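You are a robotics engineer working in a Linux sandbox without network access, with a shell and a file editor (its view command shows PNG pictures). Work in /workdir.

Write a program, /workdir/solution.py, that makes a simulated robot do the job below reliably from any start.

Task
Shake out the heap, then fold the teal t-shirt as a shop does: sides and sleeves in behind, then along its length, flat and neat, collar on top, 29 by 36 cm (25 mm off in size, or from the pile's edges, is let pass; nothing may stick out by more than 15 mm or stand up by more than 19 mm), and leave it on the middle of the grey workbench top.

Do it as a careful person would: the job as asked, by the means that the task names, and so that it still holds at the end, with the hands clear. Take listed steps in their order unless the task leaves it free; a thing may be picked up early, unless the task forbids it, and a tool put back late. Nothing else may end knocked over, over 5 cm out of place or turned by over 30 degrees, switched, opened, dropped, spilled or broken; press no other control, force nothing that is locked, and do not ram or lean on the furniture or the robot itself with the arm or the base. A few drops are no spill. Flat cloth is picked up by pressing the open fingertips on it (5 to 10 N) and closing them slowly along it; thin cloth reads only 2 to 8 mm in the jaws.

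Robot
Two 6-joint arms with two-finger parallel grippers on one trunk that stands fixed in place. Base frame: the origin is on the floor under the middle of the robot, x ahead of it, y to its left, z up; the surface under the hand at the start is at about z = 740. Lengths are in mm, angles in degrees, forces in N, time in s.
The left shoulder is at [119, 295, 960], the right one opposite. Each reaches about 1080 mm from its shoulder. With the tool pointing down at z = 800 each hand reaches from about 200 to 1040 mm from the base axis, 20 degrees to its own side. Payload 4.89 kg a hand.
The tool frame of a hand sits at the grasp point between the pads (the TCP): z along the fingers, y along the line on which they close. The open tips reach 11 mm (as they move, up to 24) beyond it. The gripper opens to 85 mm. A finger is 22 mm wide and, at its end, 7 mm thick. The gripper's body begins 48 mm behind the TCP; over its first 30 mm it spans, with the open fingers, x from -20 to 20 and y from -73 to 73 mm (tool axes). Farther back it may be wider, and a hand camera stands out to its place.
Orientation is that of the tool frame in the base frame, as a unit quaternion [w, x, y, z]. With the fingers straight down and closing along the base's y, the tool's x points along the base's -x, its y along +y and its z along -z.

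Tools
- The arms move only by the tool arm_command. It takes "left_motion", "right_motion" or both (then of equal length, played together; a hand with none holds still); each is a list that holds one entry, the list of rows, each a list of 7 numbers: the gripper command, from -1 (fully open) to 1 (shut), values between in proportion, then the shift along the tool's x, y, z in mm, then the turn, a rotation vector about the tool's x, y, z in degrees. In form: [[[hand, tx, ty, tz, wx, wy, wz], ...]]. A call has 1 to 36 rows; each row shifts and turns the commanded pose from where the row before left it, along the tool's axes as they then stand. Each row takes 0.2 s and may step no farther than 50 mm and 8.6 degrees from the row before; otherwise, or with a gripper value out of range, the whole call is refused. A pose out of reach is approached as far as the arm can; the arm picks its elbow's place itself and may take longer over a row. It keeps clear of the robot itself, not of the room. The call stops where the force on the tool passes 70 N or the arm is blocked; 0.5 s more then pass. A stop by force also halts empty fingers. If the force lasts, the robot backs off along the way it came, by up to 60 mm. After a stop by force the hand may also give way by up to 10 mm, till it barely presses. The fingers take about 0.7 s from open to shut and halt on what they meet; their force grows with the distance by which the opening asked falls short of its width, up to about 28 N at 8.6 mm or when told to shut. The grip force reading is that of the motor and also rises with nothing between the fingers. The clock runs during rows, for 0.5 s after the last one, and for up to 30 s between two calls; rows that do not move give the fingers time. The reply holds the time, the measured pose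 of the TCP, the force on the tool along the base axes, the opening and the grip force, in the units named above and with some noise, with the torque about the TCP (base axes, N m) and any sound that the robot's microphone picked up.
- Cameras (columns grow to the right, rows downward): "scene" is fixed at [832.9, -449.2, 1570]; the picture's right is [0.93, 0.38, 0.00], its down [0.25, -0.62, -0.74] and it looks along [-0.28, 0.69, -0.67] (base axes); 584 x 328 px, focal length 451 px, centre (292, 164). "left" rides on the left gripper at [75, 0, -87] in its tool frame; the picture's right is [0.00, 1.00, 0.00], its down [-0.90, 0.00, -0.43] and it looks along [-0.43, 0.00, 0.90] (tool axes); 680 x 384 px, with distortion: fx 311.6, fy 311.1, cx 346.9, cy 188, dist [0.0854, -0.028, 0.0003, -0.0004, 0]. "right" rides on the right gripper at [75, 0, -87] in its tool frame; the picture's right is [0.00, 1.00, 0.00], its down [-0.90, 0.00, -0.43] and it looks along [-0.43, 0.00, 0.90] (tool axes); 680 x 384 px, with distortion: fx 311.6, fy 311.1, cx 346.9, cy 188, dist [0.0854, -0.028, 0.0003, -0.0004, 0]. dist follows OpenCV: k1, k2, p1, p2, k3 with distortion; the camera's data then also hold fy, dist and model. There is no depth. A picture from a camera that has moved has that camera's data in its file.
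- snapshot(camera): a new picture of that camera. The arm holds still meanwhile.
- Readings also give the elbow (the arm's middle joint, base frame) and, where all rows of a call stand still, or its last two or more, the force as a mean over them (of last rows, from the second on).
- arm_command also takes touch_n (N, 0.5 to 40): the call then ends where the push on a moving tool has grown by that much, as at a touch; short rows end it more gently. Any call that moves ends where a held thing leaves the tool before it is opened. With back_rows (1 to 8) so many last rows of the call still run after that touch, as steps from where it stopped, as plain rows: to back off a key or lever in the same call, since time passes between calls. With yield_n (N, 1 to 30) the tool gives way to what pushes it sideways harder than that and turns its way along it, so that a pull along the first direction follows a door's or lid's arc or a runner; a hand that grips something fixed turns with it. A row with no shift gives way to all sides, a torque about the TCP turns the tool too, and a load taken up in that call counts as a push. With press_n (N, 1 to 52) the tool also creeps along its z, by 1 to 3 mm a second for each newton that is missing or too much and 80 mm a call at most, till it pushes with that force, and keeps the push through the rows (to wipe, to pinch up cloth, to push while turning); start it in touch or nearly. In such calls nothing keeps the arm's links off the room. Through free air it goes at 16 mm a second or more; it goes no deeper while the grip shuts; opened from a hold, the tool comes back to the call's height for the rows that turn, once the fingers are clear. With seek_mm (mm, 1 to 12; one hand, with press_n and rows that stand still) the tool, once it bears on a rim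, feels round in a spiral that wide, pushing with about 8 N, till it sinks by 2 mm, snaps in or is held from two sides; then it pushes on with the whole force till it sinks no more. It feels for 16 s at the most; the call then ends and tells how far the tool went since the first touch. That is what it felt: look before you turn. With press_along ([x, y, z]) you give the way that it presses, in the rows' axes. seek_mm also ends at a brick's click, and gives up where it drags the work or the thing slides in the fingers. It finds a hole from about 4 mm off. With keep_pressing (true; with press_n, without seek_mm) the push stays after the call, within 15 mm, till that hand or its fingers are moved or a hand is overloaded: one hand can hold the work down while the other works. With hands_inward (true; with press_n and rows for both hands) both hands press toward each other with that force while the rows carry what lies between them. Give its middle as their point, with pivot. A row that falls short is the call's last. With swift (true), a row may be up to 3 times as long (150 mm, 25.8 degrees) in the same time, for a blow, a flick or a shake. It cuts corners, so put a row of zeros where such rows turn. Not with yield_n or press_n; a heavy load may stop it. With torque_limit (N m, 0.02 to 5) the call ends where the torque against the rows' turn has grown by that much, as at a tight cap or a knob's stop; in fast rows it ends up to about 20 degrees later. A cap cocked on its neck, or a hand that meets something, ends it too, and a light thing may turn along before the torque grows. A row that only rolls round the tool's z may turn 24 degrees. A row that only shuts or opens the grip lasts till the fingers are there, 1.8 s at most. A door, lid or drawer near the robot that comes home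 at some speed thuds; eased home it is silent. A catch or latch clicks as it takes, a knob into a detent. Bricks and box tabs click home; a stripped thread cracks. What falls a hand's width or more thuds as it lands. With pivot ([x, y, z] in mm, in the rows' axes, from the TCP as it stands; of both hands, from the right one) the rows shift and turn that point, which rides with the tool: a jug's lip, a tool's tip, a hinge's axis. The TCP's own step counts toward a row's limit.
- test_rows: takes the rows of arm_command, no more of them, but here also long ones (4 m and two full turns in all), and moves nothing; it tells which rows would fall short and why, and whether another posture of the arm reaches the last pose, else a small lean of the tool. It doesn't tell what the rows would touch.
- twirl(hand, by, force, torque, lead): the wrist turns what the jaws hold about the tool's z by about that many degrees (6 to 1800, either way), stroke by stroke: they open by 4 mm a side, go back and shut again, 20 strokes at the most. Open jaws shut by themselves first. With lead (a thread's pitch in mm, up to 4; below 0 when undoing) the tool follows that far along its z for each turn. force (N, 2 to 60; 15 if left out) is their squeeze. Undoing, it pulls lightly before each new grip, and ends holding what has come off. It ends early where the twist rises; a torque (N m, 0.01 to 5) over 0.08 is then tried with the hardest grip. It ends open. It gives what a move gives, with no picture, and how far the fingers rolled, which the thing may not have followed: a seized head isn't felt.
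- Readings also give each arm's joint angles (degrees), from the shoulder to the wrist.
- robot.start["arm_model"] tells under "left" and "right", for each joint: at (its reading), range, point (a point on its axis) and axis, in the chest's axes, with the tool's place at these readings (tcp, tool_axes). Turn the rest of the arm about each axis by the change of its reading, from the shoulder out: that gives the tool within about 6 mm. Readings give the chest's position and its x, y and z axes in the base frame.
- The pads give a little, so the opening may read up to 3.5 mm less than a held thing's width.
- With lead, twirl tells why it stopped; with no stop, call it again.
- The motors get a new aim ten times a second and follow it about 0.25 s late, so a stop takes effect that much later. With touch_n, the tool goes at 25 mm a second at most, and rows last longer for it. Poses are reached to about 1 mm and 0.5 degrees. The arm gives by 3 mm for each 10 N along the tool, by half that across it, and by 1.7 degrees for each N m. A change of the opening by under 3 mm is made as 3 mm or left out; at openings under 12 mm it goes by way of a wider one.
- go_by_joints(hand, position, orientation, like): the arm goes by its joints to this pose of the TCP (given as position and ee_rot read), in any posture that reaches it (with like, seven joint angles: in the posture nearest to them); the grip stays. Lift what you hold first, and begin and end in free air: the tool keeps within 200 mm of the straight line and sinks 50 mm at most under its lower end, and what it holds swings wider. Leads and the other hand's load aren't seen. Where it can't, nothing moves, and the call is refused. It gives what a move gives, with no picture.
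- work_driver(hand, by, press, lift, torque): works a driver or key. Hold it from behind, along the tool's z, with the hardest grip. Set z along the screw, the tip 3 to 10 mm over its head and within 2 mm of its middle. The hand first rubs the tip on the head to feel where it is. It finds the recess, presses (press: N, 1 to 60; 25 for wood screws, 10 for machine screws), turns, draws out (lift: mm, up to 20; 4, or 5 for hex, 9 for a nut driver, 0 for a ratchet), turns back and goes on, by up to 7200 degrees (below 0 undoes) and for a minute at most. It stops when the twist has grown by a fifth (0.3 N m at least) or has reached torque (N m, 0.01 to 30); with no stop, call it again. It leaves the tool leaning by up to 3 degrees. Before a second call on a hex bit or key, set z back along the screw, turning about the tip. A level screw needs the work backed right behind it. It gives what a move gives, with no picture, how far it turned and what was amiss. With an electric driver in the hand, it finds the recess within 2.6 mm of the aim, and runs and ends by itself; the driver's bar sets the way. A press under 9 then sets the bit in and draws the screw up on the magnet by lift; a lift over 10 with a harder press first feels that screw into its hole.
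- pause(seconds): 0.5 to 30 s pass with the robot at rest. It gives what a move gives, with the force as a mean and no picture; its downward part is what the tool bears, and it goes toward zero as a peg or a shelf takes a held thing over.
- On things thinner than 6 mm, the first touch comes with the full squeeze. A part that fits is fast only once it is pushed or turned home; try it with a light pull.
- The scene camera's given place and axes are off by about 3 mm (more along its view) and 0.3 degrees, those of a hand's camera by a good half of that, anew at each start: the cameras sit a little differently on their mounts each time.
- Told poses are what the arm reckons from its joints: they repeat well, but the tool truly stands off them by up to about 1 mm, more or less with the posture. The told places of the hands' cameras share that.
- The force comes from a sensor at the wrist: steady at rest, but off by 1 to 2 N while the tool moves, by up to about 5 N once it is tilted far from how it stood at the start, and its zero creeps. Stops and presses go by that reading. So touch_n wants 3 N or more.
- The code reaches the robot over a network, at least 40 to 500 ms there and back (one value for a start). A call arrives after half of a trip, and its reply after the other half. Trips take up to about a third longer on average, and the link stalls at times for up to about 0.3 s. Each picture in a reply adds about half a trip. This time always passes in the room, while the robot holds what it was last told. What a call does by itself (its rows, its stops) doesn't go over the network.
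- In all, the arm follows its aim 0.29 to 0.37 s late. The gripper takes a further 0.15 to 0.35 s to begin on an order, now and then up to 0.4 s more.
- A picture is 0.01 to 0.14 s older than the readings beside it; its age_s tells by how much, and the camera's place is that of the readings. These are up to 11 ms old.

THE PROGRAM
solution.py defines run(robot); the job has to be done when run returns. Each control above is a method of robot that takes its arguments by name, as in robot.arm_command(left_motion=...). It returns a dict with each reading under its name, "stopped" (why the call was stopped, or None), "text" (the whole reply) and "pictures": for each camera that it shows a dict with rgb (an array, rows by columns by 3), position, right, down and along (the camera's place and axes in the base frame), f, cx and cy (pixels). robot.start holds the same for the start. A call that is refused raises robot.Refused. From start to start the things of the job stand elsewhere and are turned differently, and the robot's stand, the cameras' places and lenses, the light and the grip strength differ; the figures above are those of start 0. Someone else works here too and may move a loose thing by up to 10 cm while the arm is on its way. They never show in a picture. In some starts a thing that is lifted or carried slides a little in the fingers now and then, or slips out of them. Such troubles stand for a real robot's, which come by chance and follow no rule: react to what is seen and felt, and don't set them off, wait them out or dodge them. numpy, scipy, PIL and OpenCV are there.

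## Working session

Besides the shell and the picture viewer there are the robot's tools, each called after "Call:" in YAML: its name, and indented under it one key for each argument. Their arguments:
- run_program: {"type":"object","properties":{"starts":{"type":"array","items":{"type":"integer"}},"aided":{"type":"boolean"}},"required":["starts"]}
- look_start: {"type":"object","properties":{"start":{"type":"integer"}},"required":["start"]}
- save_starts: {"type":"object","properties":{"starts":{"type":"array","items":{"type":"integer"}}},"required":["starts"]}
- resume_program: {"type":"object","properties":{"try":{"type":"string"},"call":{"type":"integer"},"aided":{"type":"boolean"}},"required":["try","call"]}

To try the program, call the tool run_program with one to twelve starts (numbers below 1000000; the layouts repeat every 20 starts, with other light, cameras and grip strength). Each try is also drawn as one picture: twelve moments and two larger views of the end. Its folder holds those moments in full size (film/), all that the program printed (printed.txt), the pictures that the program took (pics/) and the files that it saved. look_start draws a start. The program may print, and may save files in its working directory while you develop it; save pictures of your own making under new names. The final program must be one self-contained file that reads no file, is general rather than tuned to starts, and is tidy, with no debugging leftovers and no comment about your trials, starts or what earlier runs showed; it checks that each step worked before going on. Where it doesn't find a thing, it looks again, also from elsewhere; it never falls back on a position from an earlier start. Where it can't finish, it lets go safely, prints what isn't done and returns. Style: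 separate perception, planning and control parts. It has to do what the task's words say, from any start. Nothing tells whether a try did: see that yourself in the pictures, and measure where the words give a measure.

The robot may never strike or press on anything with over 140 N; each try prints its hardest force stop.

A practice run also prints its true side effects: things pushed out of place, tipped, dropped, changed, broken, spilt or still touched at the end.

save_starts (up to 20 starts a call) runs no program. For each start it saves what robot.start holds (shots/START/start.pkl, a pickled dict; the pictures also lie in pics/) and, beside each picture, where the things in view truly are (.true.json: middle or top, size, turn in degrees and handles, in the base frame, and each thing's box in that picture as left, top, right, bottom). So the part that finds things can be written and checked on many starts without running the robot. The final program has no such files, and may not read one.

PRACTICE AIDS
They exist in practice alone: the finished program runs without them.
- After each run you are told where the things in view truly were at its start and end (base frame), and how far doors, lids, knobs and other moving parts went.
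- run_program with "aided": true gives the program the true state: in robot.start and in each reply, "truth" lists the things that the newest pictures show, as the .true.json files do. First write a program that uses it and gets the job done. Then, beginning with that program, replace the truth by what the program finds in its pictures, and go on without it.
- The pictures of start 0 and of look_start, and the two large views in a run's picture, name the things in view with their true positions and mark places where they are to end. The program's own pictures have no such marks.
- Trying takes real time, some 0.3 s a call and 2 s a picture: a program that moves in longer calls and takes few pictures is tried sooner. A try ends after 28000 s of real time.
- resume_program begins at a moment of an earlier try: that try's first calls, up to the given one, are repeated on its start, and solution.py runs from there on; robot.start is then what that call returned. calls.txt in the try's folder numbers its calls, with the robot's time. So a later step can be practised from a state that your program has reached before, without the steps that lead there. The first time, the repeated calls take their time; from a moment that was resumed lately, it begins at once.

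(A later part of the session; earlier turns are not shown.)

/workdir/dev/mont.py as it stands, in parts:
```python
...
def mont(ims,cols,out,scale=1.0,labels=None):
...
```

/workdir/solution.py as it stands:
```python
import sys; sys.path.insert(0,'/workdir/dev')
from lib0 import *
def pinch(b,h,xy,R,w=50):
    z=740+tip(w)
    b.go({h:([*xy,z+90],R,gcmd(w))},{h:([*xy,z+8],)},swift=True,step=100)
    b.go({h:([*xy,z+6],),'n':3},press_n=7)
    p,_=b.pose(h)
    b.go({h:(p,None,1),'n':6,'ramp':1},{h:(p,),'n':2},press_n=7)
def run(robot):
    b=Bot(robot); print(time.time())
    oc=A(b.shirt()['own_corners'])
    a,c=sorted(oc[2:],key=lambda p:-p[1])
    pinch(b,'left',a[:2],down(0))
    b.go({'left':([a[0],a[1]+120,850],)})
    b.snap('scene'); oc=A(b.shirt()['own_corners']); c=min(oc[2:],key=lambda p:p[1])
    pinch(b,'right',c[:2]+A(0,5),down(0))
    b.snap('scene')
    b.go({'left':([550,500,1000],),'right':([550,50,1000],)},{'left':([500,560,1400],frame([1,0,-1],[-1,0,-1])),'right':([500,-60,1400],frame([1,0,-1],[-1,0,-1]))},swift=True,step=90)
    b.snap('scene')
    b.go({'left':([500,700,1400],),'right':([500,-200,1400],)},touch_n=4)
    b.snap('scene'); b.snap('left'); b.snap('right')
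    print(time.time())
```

View /workdir/runs/004_start6/film.png

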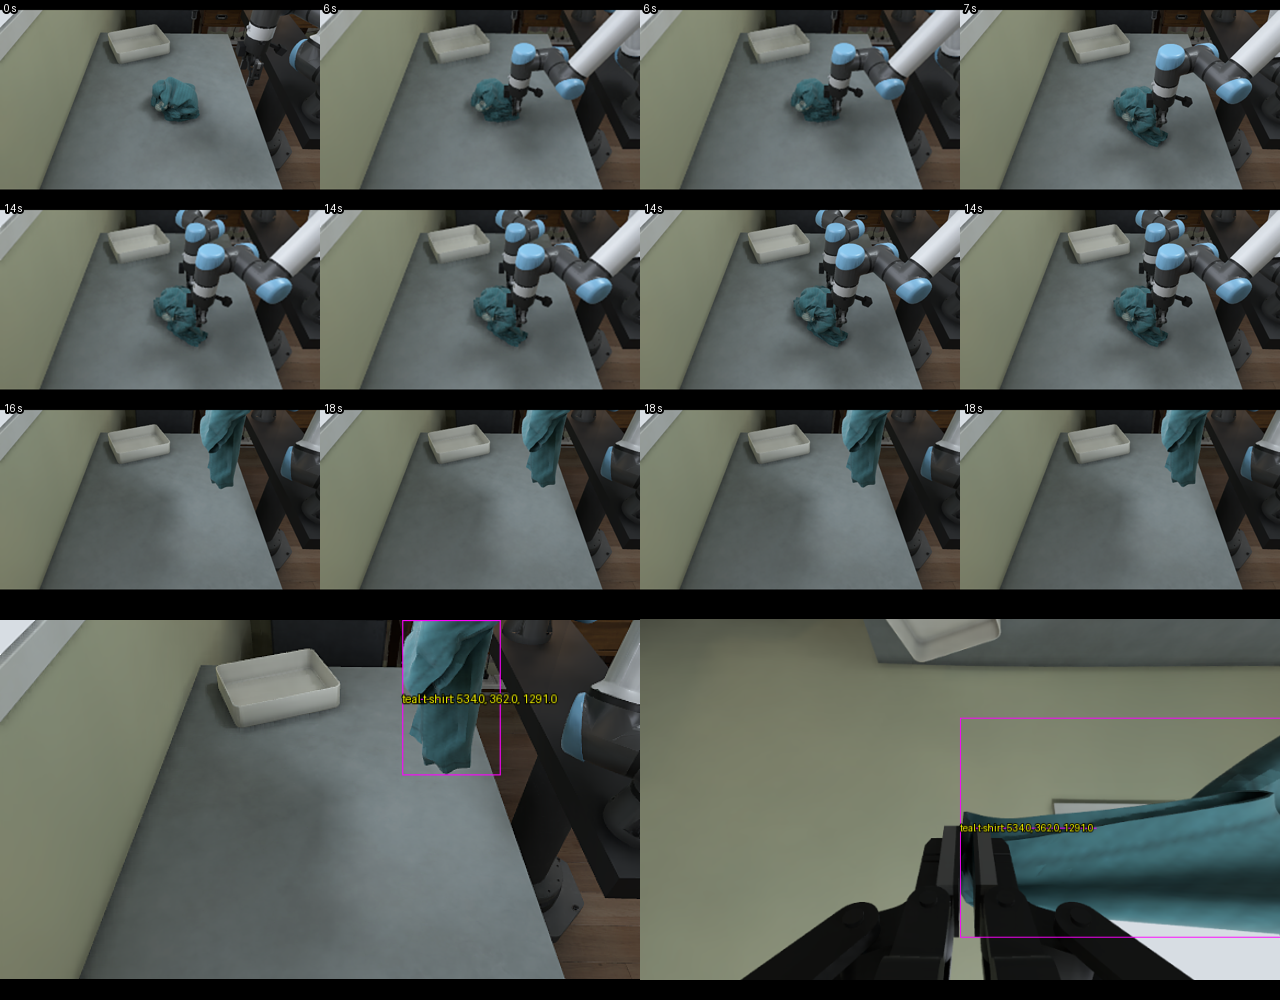

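```bash
cd /workdir; mkdir -p dev/parts; cat > dev/parts/a_geometry.py <<'E'
import cv2
import numpy as np
from scipy import ndimage, optimize
from scipy.spatial.transform import Rotation

HANDS = ("left", "right")


# =============================================================================
# Geometry and kinematics
# =============================================================================
# A pose is [x, y, z, lean_x, lean_y, yaw]: the TCP, the horizontal way in which
# the fingers lean from straight down (its length is the angle) and the turn
# about the vertical. At yaw 0 the jaws close along y, camera towards the robot.

def vec(*values):
    return np.array(values, float)


def norm(v):
    return float(np.linalg.norm(v))


def unit(v):
    return np.asarray(v, float) / max(norm(v), 1e-9)


def heading(degrees):
    return vec(np.cos(np.radians(degrees)), np.sin(np.radians(degrees)))


def bearing(v):
    return float(np.degrees(np.arctan2(v[1], v[0])))


def wrap(angle, period=360.0):
    return (angle + period / 2) % period - period / 2


def turn(rotvec_degrees):
    return Rotation.from_rotvec(np.radians(rotvec_degrees)).as_matrix()


def tool_axes(pose):
    return turn([pose[4], -pose[3], 0]) @ turn([0, 0, pose[5]]) @ np.diag([-1.0, 1.0, -1.0])


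def lean_and_yaw(axes):
    z = axes[:, 2]
    lean = unit(z[:2]) * np.degrees(np.arccos(np.clip(-z[2], -1, 1)))
    upright = turn([lean[1], -lean[0], 0]).T @ axes
    return lean, bearing(-upright[:2, 0])


def tip_depth(opening):
    """How far the fingertips reach beyond the TCP at this opening."""
    return float(np.sqrt(57.15 ** 2 - (opening / 2 - 5.4) ** 2) - 32.9)


class Arm:
    """The kinematics of one arm, from the robot's own model of it."""

    def __init__(self, hand, model, chest):
        self.side = 1.0 if hand == "left" else -1.0
        self.at = np.array(model["at"], float)
        self.points = np.array(model["point"], float) + chest
        self.axes = np.array(model["axis"], float)
        self.tcp = np.array(model["tcp"], float) + chest
        self.base = self.points[0]
        p, across = self.points, self.axes[1]
        self.span = sum(norm(np.cross(b - a, across)) for a, b in ((p[1], p[3]), (p[3], p[4])))
        self.offset = abs((p[5] - p[0]) @ across)
        self.wrist = abs((p[6] - p[5]) @ self.axes[5])
        self.tool = norm(self.tcp - p[5] - self.axes[5] * ((p[6] - p[5]) @ self.axes[5]))

    def azimuth(self, point):
        """The bearing of the arm's plane when its wrist stands over this point."""
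        d = np.asarray(point[:2]) - self.base[:2]
        return bearing(d) + self.side * np.degrees(np.arcsin(min(1.0, self.offset / norm(d))))

    def links(self, pose):
        """The two wrist centres and the roll joint's angle at this pose."""
        axes = tool_axes(pose)
        outer = pose[:3] - self.tool * axes[:, 2]
        azimuth = self.azimuth(outer)
        across = vec(*heading(azimuth + 90), 0)
        forward = unit(np.cross(axes[:, 2], across))
        inner = outer - self.wrist * forward + self.side * self.offset * across
        roll = np.degrees(np.arctan2(axes[:, 0] @ np.cross(axes[:, 2], forward), -axes[:, 0] @ forward))
        return inner, outer, roll + 360 * round((pose[5] - azimuth - roll) / 360), abs(axes[:, 2] @ across)

    def reaches(self, pose, spare=12.0):
        inner, outer, roll, skew = self.links(pose)
        return (215 < norm(inner - self.base) < self.span - spare and abs(roll) < 171 and skew < 0.93
                and norm((outer - self.base)[:2]) > 290)

    def skeleton(self, angles):
        """Points along the arm, from its base to the TCP, at these joint angles."""
        points, axes = np.vstack([self.points, self.tcp]), self.axes.copy()
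        for i, change in enumerate(np.array(angles) - self.at):
            rotation = turn(axes[i] * change)
            points[i + 1:] = (points[i + 1:] - points[i]) @ rotation.T + points[i]
            axes[i + 1:] = axes[i + 1:] @ rotation.T
        across = axes[1]
        elbow = points[3] + across * ((points[1] - points[3]) @ across)
        knuckle = points[5] + axes[5] * ((points[6] - points[5]) @ axes[5])
        return np.array([points[0], points[1], elbow, points[3], points[4], points[5], knuckle, points[7]])
E
cat > dev/t2.py <<'E'
import pickle,glob
exec(open('dev/parts/a_geometry.py').read())
s=pickle.load(open('shots/6/start.pkl','rb'))
arms={h:Arm(h,s['arm_model'][h],np.array(s['chest position'])) for h in HANDS}
for h,a in arms.items(): print(a.span,a.offset,a.wrist,a.tool,a.base)
for f in ['runs/004_start6/s001_scene.pkl','runs/004_start6/s004_scene.pkl']:
  st=pickle.load(open(f,'rb'))['state']
  for h,a in arms.items():
    q=st[h+'_ee_rot']; R=Rotation.from_quat([*q[1:],q[0]]).as_matrix(); l,y=lean_and_yaw(R)
    pose=vec(*st[h+'_position'],*l,y); print(pose.round(1), abs(tool_axes(pose)-R).max(), st[h+'_joint angles'])
    print(a.links(pose)); print(a.skeleton(st[h+'_joint angles']).round().tolist())
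E
python3 dev/t2.py
```

```text
816.917672599442 134.03223 100.03419 241.99011309622048 [ 60.  420.2 959.9]
817.0372534106837 133.98478000000006 99.92317 242.0901144595478 [  60.  -419.8  959.9]
[ 5.642e+02  5.193e+02  8.479e+02  1.000e-01  0.000e+00 -0.000e+00] 4.9877636743023146e-14 [-26.2, 16.3, 0.0, 118.9, 135.3, 90.0, -26.2]
(array([ 414.69821975,  595.22852423, 1089.71021557]), array([ 563.71602026,  519.3       , 1089.88962912]), np.float64(-26.264339058865424), np.float64(0.0008850268007131774))
[[60.0, 420.0, 960.0], [121.0, 296.0, 960.0], [228.0, 349.0, 1368.0], [170.0, 467.0, 1368.0], [418.0, 589.0, 1090.0], [474.0, 475.0, 1090.0], [564.0, 519.0, 1090.0], [564.0, 519.0, 848.0]]
[ 5.6060e+02 -7.7000e+00  1.0128e+03  1.0000e-01  0.0000e+00 -0.0000e+00] 4.9877636743023146e-14 [27.5, 21.4, 0.0, 83.5, 105.0, 90.0, 27.5]
(array([ 533.5128732 , -172.71155412, 1254.71245551]), array([ 560.11582026,   -7.7       , 1254.88963028]), np.float64(-27.556402570551388), np.float64(0.0009252436736183602))
[[60.0, -420.0, 960.0], [-4.0, -297.0, 960.0], [134.0, -226.0, 1356.0], [194.0, -342.0, 1356.0], [530.0, -167.0, 1255.0], [472.0, -54.0, 1255.0], [560.0, -8.0, 1255.0], [561.0, -8.0, 1013.0]]
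[ 5.0080e+02  5.5610e+02  1.4016e+03  4.5200e+01 -1.0000e+00 -1.6000e+00] 1.1102230246251565e-16 [-53.6, -23.1, 0.0, 87.1, 94.1, 54.6, -45.4]
(array([ 169.93250453,  569.56808413, 1522.09682172]), array([ 329.20580904,  559.8578127 , 1572.18876665]), np.float64(-45.44818174851743), np.float64(0.5803004487355252))
[[60.0, 420.0, 960.0], [171.0, 338.0, 960.0], [72.0, 204.0, 1351.0], [-33.0, 282.0, 1351.0], [176.0, 565.0, 1523.0], [278.0, 490.0, 1523.0], [329.0, 560.0, 1573.0], [501.0, 556.0, 1402.0]]
[ 4.9920e+02 -5.3300e+01  1.4006e+03  4.4900e+01  9.0000e-01  1.4000e+00] 5.551115123125783e-16 [36.3, -2.5, 0.0, 74.0, 110.8, 114.0, 26.3]
(array([ 345.13761368, -210.5117191 , 1508.87304745]), array([ 328.28679566,  -56.67724705, 1572.02022723]), np.float64(-26.26439316823903), np.float64(0.40649387611830323))
[[60.0, -420.0, 960.0], [-22.0, -309.0, 960.0], [-37.0, -320.0, 1384.0], [41.0, -425.0, 1384.0], [340.0, -205.0, 1509.0], [265.0, -103.0, 1509.0], [328.0, -57.0, 1572.0], [499.0, -53.0, 1401.0]]
```

```bash
cd /workdir; cat > dev/parts/b_view.py <<'E'


# =============================================================================
# Perception: pictures and the plan view made from them
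# =============================================================================

CELL = 2.5
MAP_X, MAP_Y = np.arange(1450, 50, -CELL), np.arange(1150, -750, -CELL)
GRID = np.stack(np.meshgrid(MAP_X, MAP_Y, indexing="ij"), -1)


def to_cell(points):
    """Base (x, y) to the plan view's (column, row)."""
    return (vec(MAP_X[0], MAP_Y[0]) - np.asarray(points)[..., :2])[..., ::-1] / CELL


def to_base(cells):
    return vec(MAP_X[0], MAP_Y[0]) - np.asarray(cells, float)[..., ::-1] * CELL


def sample(image, points):
    cells = to_cell(points)
    return ndimage.map_coordinates(np.asarray(image, np.float32), [cells[..., 1], cells[..., 0]], order=1)


def disc(radius):
    size = 2 * int(round(radius / CELL)) + 1
    return cv2.getStructuringElement(cv2.MORPH_ELLIPSE, (size, size))


def morph(mask, operation, radius):
    return cv2.morphologyEx(mask.astype(np.uint8), operation, disc(radius)) > 0


def largest_blob(mask):
    count, labels, stats, _ = cv2.connectedComponentsWithStats(mask.astype(np.uint8))
    return labels == 1 + np.argmax(stats[1:, cv2.CC_STAT_AREA]) if count > 1 else mask > 0


def filled(polygon):
    mask = np.zeros(GRID.shape[:2], np.uint8)
    cv2.fillPoly(mask, [np.round(to_cell(polygon) * 8).astype(np.int32)], 1, shift=3)
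    return mask > 0


class View:
    """One picture with its camera, and which of its pixels the robot hides."""

    def __init__(self, picture, balls):
        self.rgb = np.asarray(picture["rgb"])
        self.eye = np.array(picture["position"], float)
        self.axes = np.array([picture["right"], picture["down"], picture["along"]], float)
        self.focal = vec(picture["f"], picture.get("fy", picture["f"]))
        self.centre = vec(picture["cx"], picture["cy"])
        self.dist = np.array(picture.get("dist", np.zeros(5)), float)
        self.on_hand = "dist" in picture
        self.free = self._free_pixels(balls)
        self.colour = np.log(self.rgb.astype(np.float32) + 6)

    def project(self, points):
        d = (np.asarray(points, np.float32) - self.eye.astype(np.float32)) @ self.axes.T.astype(np.float32)
        x, y = d[..., 0] / np.maximum(d[..., 2], 1), d[..., 1] / np.maximum(d[..., 2], 1)
        k1, k2, p1, p2, k3 = self.dist.tolist()
        r2 = np.minimum(x * x + y * y, 2.0)
        gain = 1 + r2 * (k1 + r2 * (k2 + r2 * k3))
        u = x * gain + 2 * p1 * x * y + p2 * (r2 + 2 * x * x)
        v = y * gain + 2 * p2 * x * y + p1 * (r2 + 2 * y * y)
        pixels = np.stack([u, v], -1) * self.focal + self.centre
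        return np.where(((d[..., 2] > 1) & (r2 < 2.0))[..., None], pixels, -99).astype(np.float32)

    def rays(self, pixels):
        flat = ((np.asarray(pixels, float) - self.centre) / self.focal).reshape(-1, 1, 2)
        flat = cv2.undistortPoints(flat, np.eye(3), self.dist)[:, 0]
        rays = np.column_stack([flat, np.ones(len(flat))]) @ self.axes
        return rays / np.linalg.norm(rays, axis=1, keepdims=True)

    def _free_pixels(self, balls):
        height, width = self.rgb.shape[:2]
        pixels = np.stack(np.meshgrid(np.arange(1.5, width, 4), np.arange(1.5, height, 4)), -1)
        towards = balls[:, :3] - self.eye
        distance = np.linalg.norm(towards, axis=1)
        apart = distance > balls[:, 3] + 15
        cosine = self.rays(pixels) @ (towards / distance[:, None])[apart].T
        hidden = (cosine > np.sqrt(1 - (balls[apart, 3] / distance[apart]) ** 2)).any(1)
        free = (~hidden).reshape(pixels.shape[:2]).astype(np.float32)
        return cv2.resize(free, (width, height)) > 0.9

    def tealness(self):
        """Per pixel: about 0 on anything grey, about 1 on the shirt."""
        smooth = cv2.GaussianBlur(self.rgb.astype(np.float32), (0, 0), 0.7) + 4
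        cool = np.minimum(smooth[..., 1], smooth[..., 2] + 10)
        tint = 1 - smooth[..., 0] / cool
        seen = tint[self.free & (cool > 50)]
        grey, teal = seen[(seen > -0.08) & (seen < 0.26)], seen[seen > 0.36]
        low = np.median(grey) if len(grey) > 500 else 0.08
        high = np.median(teal) if len(teal) > 300 else 0.5
        return (tint - low) / (high - low)

    def plan(self, height):
        """Where each cell of the plan view at this height lies in the picture, and its weight."""
        points = np.dstack([GRID, np.full(GRID.shape[:2], height)]).astype(np.float32)
        pixels = self.project(points)
        border = cv2.distanceTransform(np.pad(self.free[1:-1, 1:-1], 1).astype(np.uint8), cv2.DIST_L2, 3)
        fade = cv2.remap(np.minimum(border / 12, 1), pixels, None, cv2.INTER_LINEAR)
        distance = np.linalg.norm(points - self.eye.astype(np.float32), axis=-1)
        sharpness = (self.focal[0] / distance) ** 2 * ((self.eye[2] - height) / distance) ** 3
        return pixels, (fade * sharpness * (1.0 if self.on_hand else 0.1)).astype(np.float32)


def robot_balls(arms, readings):
    """Spheres (x, y, z, radius) that together cover both arms and grippers."""
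    balls = []
    for hand, arm in arms.items():
        chain = arm.skeleton(readings[hand + "_joint angles"])
        for a, b, radius in zip(chain[:-2], chain[1:-1], (85, 75, 80, 62, 65, 65)):
            balls += [[*(a + (b - a) * t), radius] for t in np.linspace(0, 1, int(norm(b - a) / 40) + 2)]
        w, x, y, z = readings[hand + "_ee_rot"]
        axes, jaw = Rotation.from_quat([x, y, z, w]).as_matrix(), readings[hand + "_width"] / 2
        tip = tip_depth(2 * jaw)
        parts = [(0, 0, -190, 50), (0, 0, -150, 50), (0, 0, -110, 48), (75, 0, -95, 38), (40, 0, -120, 30)]
        for side in (-1, 1):
            parts += [(x, side * (jaw + 4), tip - back, 7.5) for x in (-7, 7) for back in (4, 12, 20, 28, 36)]
            parts += [(0, side * (jaw + out), tip - back, radius) for out, back, radius in
                      ((8, 22, 11), (12, 36, 14), (14, 50, 19), (28, 52, 17), (0, 60, 22), (30, 70, 22))]
        balls += [[*(readings[hand + "_position"] + axes @ part[:3]), part[3]] for part in np.array(parts)]
    return np.array(balls)


class PlanView:
    """Several views merged into one map of the bench top, seen from straight above."""

    def __init__(self, views, height):
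        self.views, self.height = views, height
        self.layers = [view.plan(height) for view in views]
        self.weight = sum(weight for _, weight in self.layers)
        self.seen = self.weight > 1e-4
        self.teal = self.merge([np.clip(view.tealness(), -0.3, 1.3) for view in views])

    def merge(self, images):
        total = 0
        for image, (pixels, weight) in zip(images, self.layers):
            flat = cv2.remap(np.asarray(image, np.float32), pixels, None, cv2.INTER_LINEAR)
            total = total + (flat.T * (weight / np.maximum(self.weight, 1e-9)).T).T
        return total

    def cloth(self):
        mask = morph(self.teal > 0.5, cv2.MORPH_OPEN, 3)
        return ndimage.binary_fill_holes(largest_blob(morph(mask, cv2.MORPH_CLOSE, 3)))
E
cat > dev/parts/m_control.py <<'E'


# =============================================================================
# Control: moving the hands and taking pictures
# =============================================================================

OPEN, SHUT = 85.0, 0.0
CAMERA_AT = vec(75, 0, -87)
CAMERA_PITCH = 25.5


class Rig:
    """The robot as the job uses it: poses in the base frame in, readings out."""

    def __init__(self, robot):
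        self.robot = robot
        self.readings = robot.start
        chest = np.array(robot.start["chest position"], float)
        self.arms = {hand: Arm(hand, robot.start["arm_model"][hand], chest) for hand in HANDS}
        self.jaws = {hand: min(OPEN, self.width(hand)) for hand in HANDS}

    def width(self, hand):
        return self.readings[hand + "_width"]

    def force(self, hand):
        return np.array(self.readings[hand + "_wrist_force"], float)

    def pose(self, hand):
        w, x, y, z = self.readings[hand + "_ee_rot"]
        lean, yaw = lean_and_yaw(Rotation.from_quat([x, y, z, w]).as_matrix())
        pose = vec(*self.readings[hand + "_position"], *lean, yaw)
        roll = -self.arms[hand].side * self.readings[hand + "_joint angles"][6]
        pose[5] += 360 * round((-roll - self.arms[hand].links(pose)[2]) / 360)
        return pose

    def view(self, camera):
        picture = self.robot.snapshot(camera=camera)["pictures"][camera]
        return View(picture, robot_balls(self.arms, self.readings))

    def move(self, *legs, **options):
        """Play legs in turn. A leg maps hands to a pose, or to a pose and a jaw opening;
        "speed" (mm a row) or "rows" set its pace, "ease" spreads the jaws' move over it."""
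        hands = [hand for hand in HANDS if any(hand in leg for leg in legs)]
        now = {hand: np.append(self.pose(hand), self.jaws[hand]) for hand in hands}
        tracks = {hand: [] for hand in hands}
        swift = any(leg.get("speed", 45) > 48 for leg in legs)
        for leg in legs:
            goal = {hand: np.append(leg.get(hand, []), now[hand][len(leg.get(hand, [])):]) for hand in hands}
            count = leg.get("rows", 1)
            for hand in hands:
                change = goal[hand] - now[hand]
                count = max(count, int(np.ceil(norm(change[:3]) / leg.get("speed", 45))),
                            int(np.ceil(np.hypot(norm(change[3:5]), change[5]) / (20 if swift else 6.6))))
            for hand in hands:
                for step in range(1, count + 1):
                    state = now[hand] + (goal[hand] - now[hand]) * step / count
                    state[6] = state[6] if leg.get("ease") else goal[hand][6]
                    tracks[hand].append(state)
            now = goal
        return self.play(tracks, **({"swift": True} if swift else {}), **options)

    def play(self, tracks, **options):
        """Run equally long tracks of states (pose and jaw opening); tells why they stopped early, if so."""
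        length = len(next(iter(tracks.values())))
        for first in range(0, length, 36):
            motions = {}
            for hand, track in tracks.items():
                last, rows = self.pose(hand), []
                for state in track[first:first + 36]:
                    axes = tool_axes(last)
                    spin = Rotation.from_matrix(axes.T @ tool_axes(state)).as_rotvec(degrees=True)
                    rows.append([float(np.clip(1 - 2 * state[6] / OPEN, -1, 1)),
                                 *(axes.T @ (state[:3] - last[:3])).tolist(), *spin.tolist()])
                    last = state
                motions[hand + "_motion"] = [rows]
                self.jaws[hand] = float(last[6])
            self.readings = self.robot.arm_command(**motions, **options)
            if self.readings["stopped"]:
                return self.readings["stopped"]
        return None
E
cat > dev/parts/k_poses.py <<'E'


# =============================================================================
# Planning: poses that the arms can reach
# =============================================================================

def air_pose(arm, point, yaw, least_lean=0.0):
    """A pose at this point, leaning outwards no more than the reach asks."""
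    outwards = unit(np.asarray(point[:2]) - arm.base[:2])
    for lean in [*np.arange(least_lean, 111, 5), *np.arange(least_lean - 5, -41, -5)]:
        pose = vec(*point, *(outwards * lean), yaw)
        if arm.reaches(pose, 20):
            return pose
    return None


def nearest_air_pose(arm, point, yaw, least_lean=0.0):
    """As air_pose, with the point drawn towards the shoulder until it is in reach."""
    point = np.array(point, float)
    for _ in range(60):
        pose = air_pose(arm, point, yaw, least_lean)
        if pose is not None:
            return pose
        point += 12 * unit(arm.base + vec(450, -arm.side * 100, 200) - point)
    raise ValueError("no pose within reach")


def camera_pose(arm, eye, target, yaw):
    """A pose from which the hand's camera looks at the target, from the eye or as near as the arm gets."""
    eye = np.array(eye, float)
    for _ in range(60):
        along = unit(target - eye)
        for twist in (0, -15, 15, -30, 30):
            top = vec(*-heading(yaw + twist), 0)
            top = unit(top - along * (top @ along))
            axes = np.column_stack([top, np.cross(along, top), along]) @ turn([0, CAMERA_PITCH, 0])
            lean, spin = lean_and_yaw(axes)
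            pose = vec(*(eye - axes @ CAMERA_AT), *lean, yaw + wrap(spin - yaw))
            if arm.reaches(pose):
                return pose
        eye += 15 * unit(arm.base + vec(400, -arm.side * 150, 300) - eye)
    raise ValueError("no view within reach")
E
cat > dev/devlog.py <<'E'
"""Development only: wraps the robot to log calls, pictures and truth."""
import time,pickle,numpy as np
class Logged:
    def __init__(s,robot):
        s._r=robot; s.Refused=robot.Refused; s.t0=time.time(); s.n=0; s.k=0
        s.start=dict(robot.start); s.last=s.start; s.truth=s.start.get('truth')
        if 'arm_model' not in s.start:
            s.start['arm_model']=pickle.load(open('/workdir/shots/0/start.pkl','rb'))['arm_model']
    def shirt(s):
        sh=[t for t in (s.truth or []) if 'shirt' in t['name']]
        return sh[0] if sh else None
    def __getattr__(s,name):
        f=getattr(s._r,name)
        def g(**kw):
            t=time.time(); r=f(**kw); s.k+=1
            if r.get('truth'): s.truth=r['truth']
            if name=='snapshot':
                cam=kw['camera']
                pickle.dump(dict(pic=r['pictures'][cam],truth=r.get('truth'),state={k:v for k,v in s.last.items() if k not in('pictures','text')},cam=cam),open('s%03d_%s.pkl'%(s.k,cam),'wb'))
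                sh=s.shirt()
                print('  #%d snap'%s.k,cam,'' if not sh or not r.get('truth') else 'oc %s neck %s open %.2f top %d'%(np.array(sh['own_corners'],int).tolist(),np.array(sh['neck'],int).tolist(),sh['lies_open'],sh['top_z']),flush=True)
            elif 'time' in r:
                hs=[h for h in('left','right') if h+'_motion' in kw]
                print('  #%d [%4.0f +%.0f] t=%.1f (+%.1f, %s rows)'%(s.k,time.time()-s.t0,time.time()-t,r['time'],r['time']-s.last.get('time',0),len(kw[hs[0]+'_motion'][0]) if hs else name),{k:v for k,v in kw.items() if 'motion' not in k} or '',*['%s %s F%s w%.1f g%.0f'%(h[0].upper(),np.round(r[h+'_position']).astype(int).tolist(),r[h+'_wrist_force'],r[h+'_width'],r[h+'_grasp_force']) for h in hs],r['stopped'] or '',*[l for l in r['text'].split('\n') if not l.startswith(('left_','right_','time','chest','left joints','right joints','stopped'))],flush=True)
                s.last=r
            return r
        return g
E
cat > dev/build.py <<'E'
"""build.py EXP : solution.py = parts + experiment file (development build)"""
import sys,glob
src=''.join(open(f).read() for f in sorted(glob.glob('/workdir/dev/parts/*.py')))
open('/workdir/dev/sol.py','w').write(src)
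if len(sys.argv)>1:
    src+='\n\nimport sys; sys.path.insert(0,"/workdir/dev")\nfrom devlog import Logged\n'+open(sys.argv[1]).read()
    open('/workdir/solution.py','w').write(src)
E
cat > dev/e1.py <<'E'
def run(robot):
    import time; print(time.time())
    robot=Logged(robot); rig=Rig(robot)
    balls=robot_balls(rig.arms,rig.readings)
    plan=PlanView([View(p,balls) for p in robot.start['pictures'].values()],780)
    c=GRID[plan.cloth()].mean(0); print('heap',c)
    poses={}
    for h,dy in(('left',330),('right',-70)):
        poses[h]=camera_pose(rig.arms[h],vec(c[0]-110,c[1]+dy,1400),vec(c[0]-20,c[1]+dy,740),180)
    print(poses)
    rig.move({**poses,'speed':130})
    for cam in('left','right','scene'): rig.view(cam)
    print(time.time())
E
python3 dev/build.py dev/e1.py; cat > dev/t3.py <<'E'
import sys,pickle,time; sys.path.insert(0,'dev')
from sol import *; from mont import *
ims=[]
for i in [0,2,7,14]:
    s=pickle.load(open('shots/%d/start.pkl'%i,'rb'))
    class R: start=s
    rig=Rig(R); t=time.time(); balls=robot_balls(rig.arms,s)
    vs=[View(p,balls) for p in s['pictures'].values()]
    pl=PlanView(vs,780); m=pl.cloth(); print(time.time()-t,GRID[m].mean(0),rig.pose('left'),rig.pose('right'))
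    c=GRID[m].mean(0)
    for h,dy in(('left',330),('right',-70)): 
        p=camera_pose(rig.arms[h],vec(c[0]-110,c[1]+dy,1400),vec(c[0]-20,c[1]+dy,740),180); print(p.round(),rig.arms[h].links(p)[2])
    for v in vs[:2]:
        im=v.rgb[...,::-1].copy(); im[~v.free]=im[~v.free]//2+np.array([0,0,100],np.uint8); ims.append(im)
    im=pl.merge([v.rgb[...,::-1] for v in vs]).astype(np.uint8); im[m^morph(m,cv2.MORPH_ERODE,2.5)]=(0,255,255); ims.append(im[100:484,40:720])
mont(ims,3,'/tmp/m.png',0.8)
E
python3 dev/t3.py
```

```text
0.22297453880310059 [593.51123596 267.72682584] [ 4.85700000e+02  4.72400000e+02  1.05550000e+03  0.00000000e+00
  0.00000000e+00 -1.14591521e-01] [ 5.59400000e+02 -3.14000000e+01  1.04650000e+03  1.14591406e-04
  1.14591406e-01 -1.14591521e-01]
[ 469.  598. 1286.   33.   -0.  180.] 127.95511910130496
[ 469.  198. 1286.   33.   -0.  180.] 130.44667721063612
0.1753253936767578 [649.3887502 115.7505071] [ 625.4  399.9 1063.4    0.     0.     0. ] [ 5.43800000e+02 -1.37700000e+02  1.07150000e+03 -1.14361842e-01
  1.14820206e-01 -2.29182812e-01]
[ 524.  446. 1286.   33.   -0.  180.] 155.89469329517726
[ 524.   46. 1286.   33.   -0.  180.] 144.0199779039706
0.15701508522033691 [687.66825879 172.90888696] [ 5.33100000e+02  3.60900000e+02  9.78800000e+02 -1.14705959e-01
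 -1.14476777e-01 -1.14591521e-01] [ 5.54500000e+02 -7.80000000e+01  1.06600000e+03  1.14591406e-04
  1.14591406e-01 -1.14591521e-01]
[ 563.  503. 1286.   33.   -0.  180.] 151.18082149887232
[ 563.  103. 1286.   33.   -0.  180.] 142.39117929479843
0.13677358627319336 [737.32169735 314.26450156] [3.86300000e+02 4.91000000e+02 1.00370000e+03 0.00000000e+00
 0.00000000e+00 1.14591521e-01] [ 5.59200000e+02 -4.07000000e+01  9.79400000e+02 -1.14591406e-04
 -1.14591406e-01 -1.14591521e-01]
[ 612.  644. 1286.   33.   -0.  180.] 140.60778050511308
[ 616.  229. 1287.   30.   13.  211.] 170.6819369564978
```

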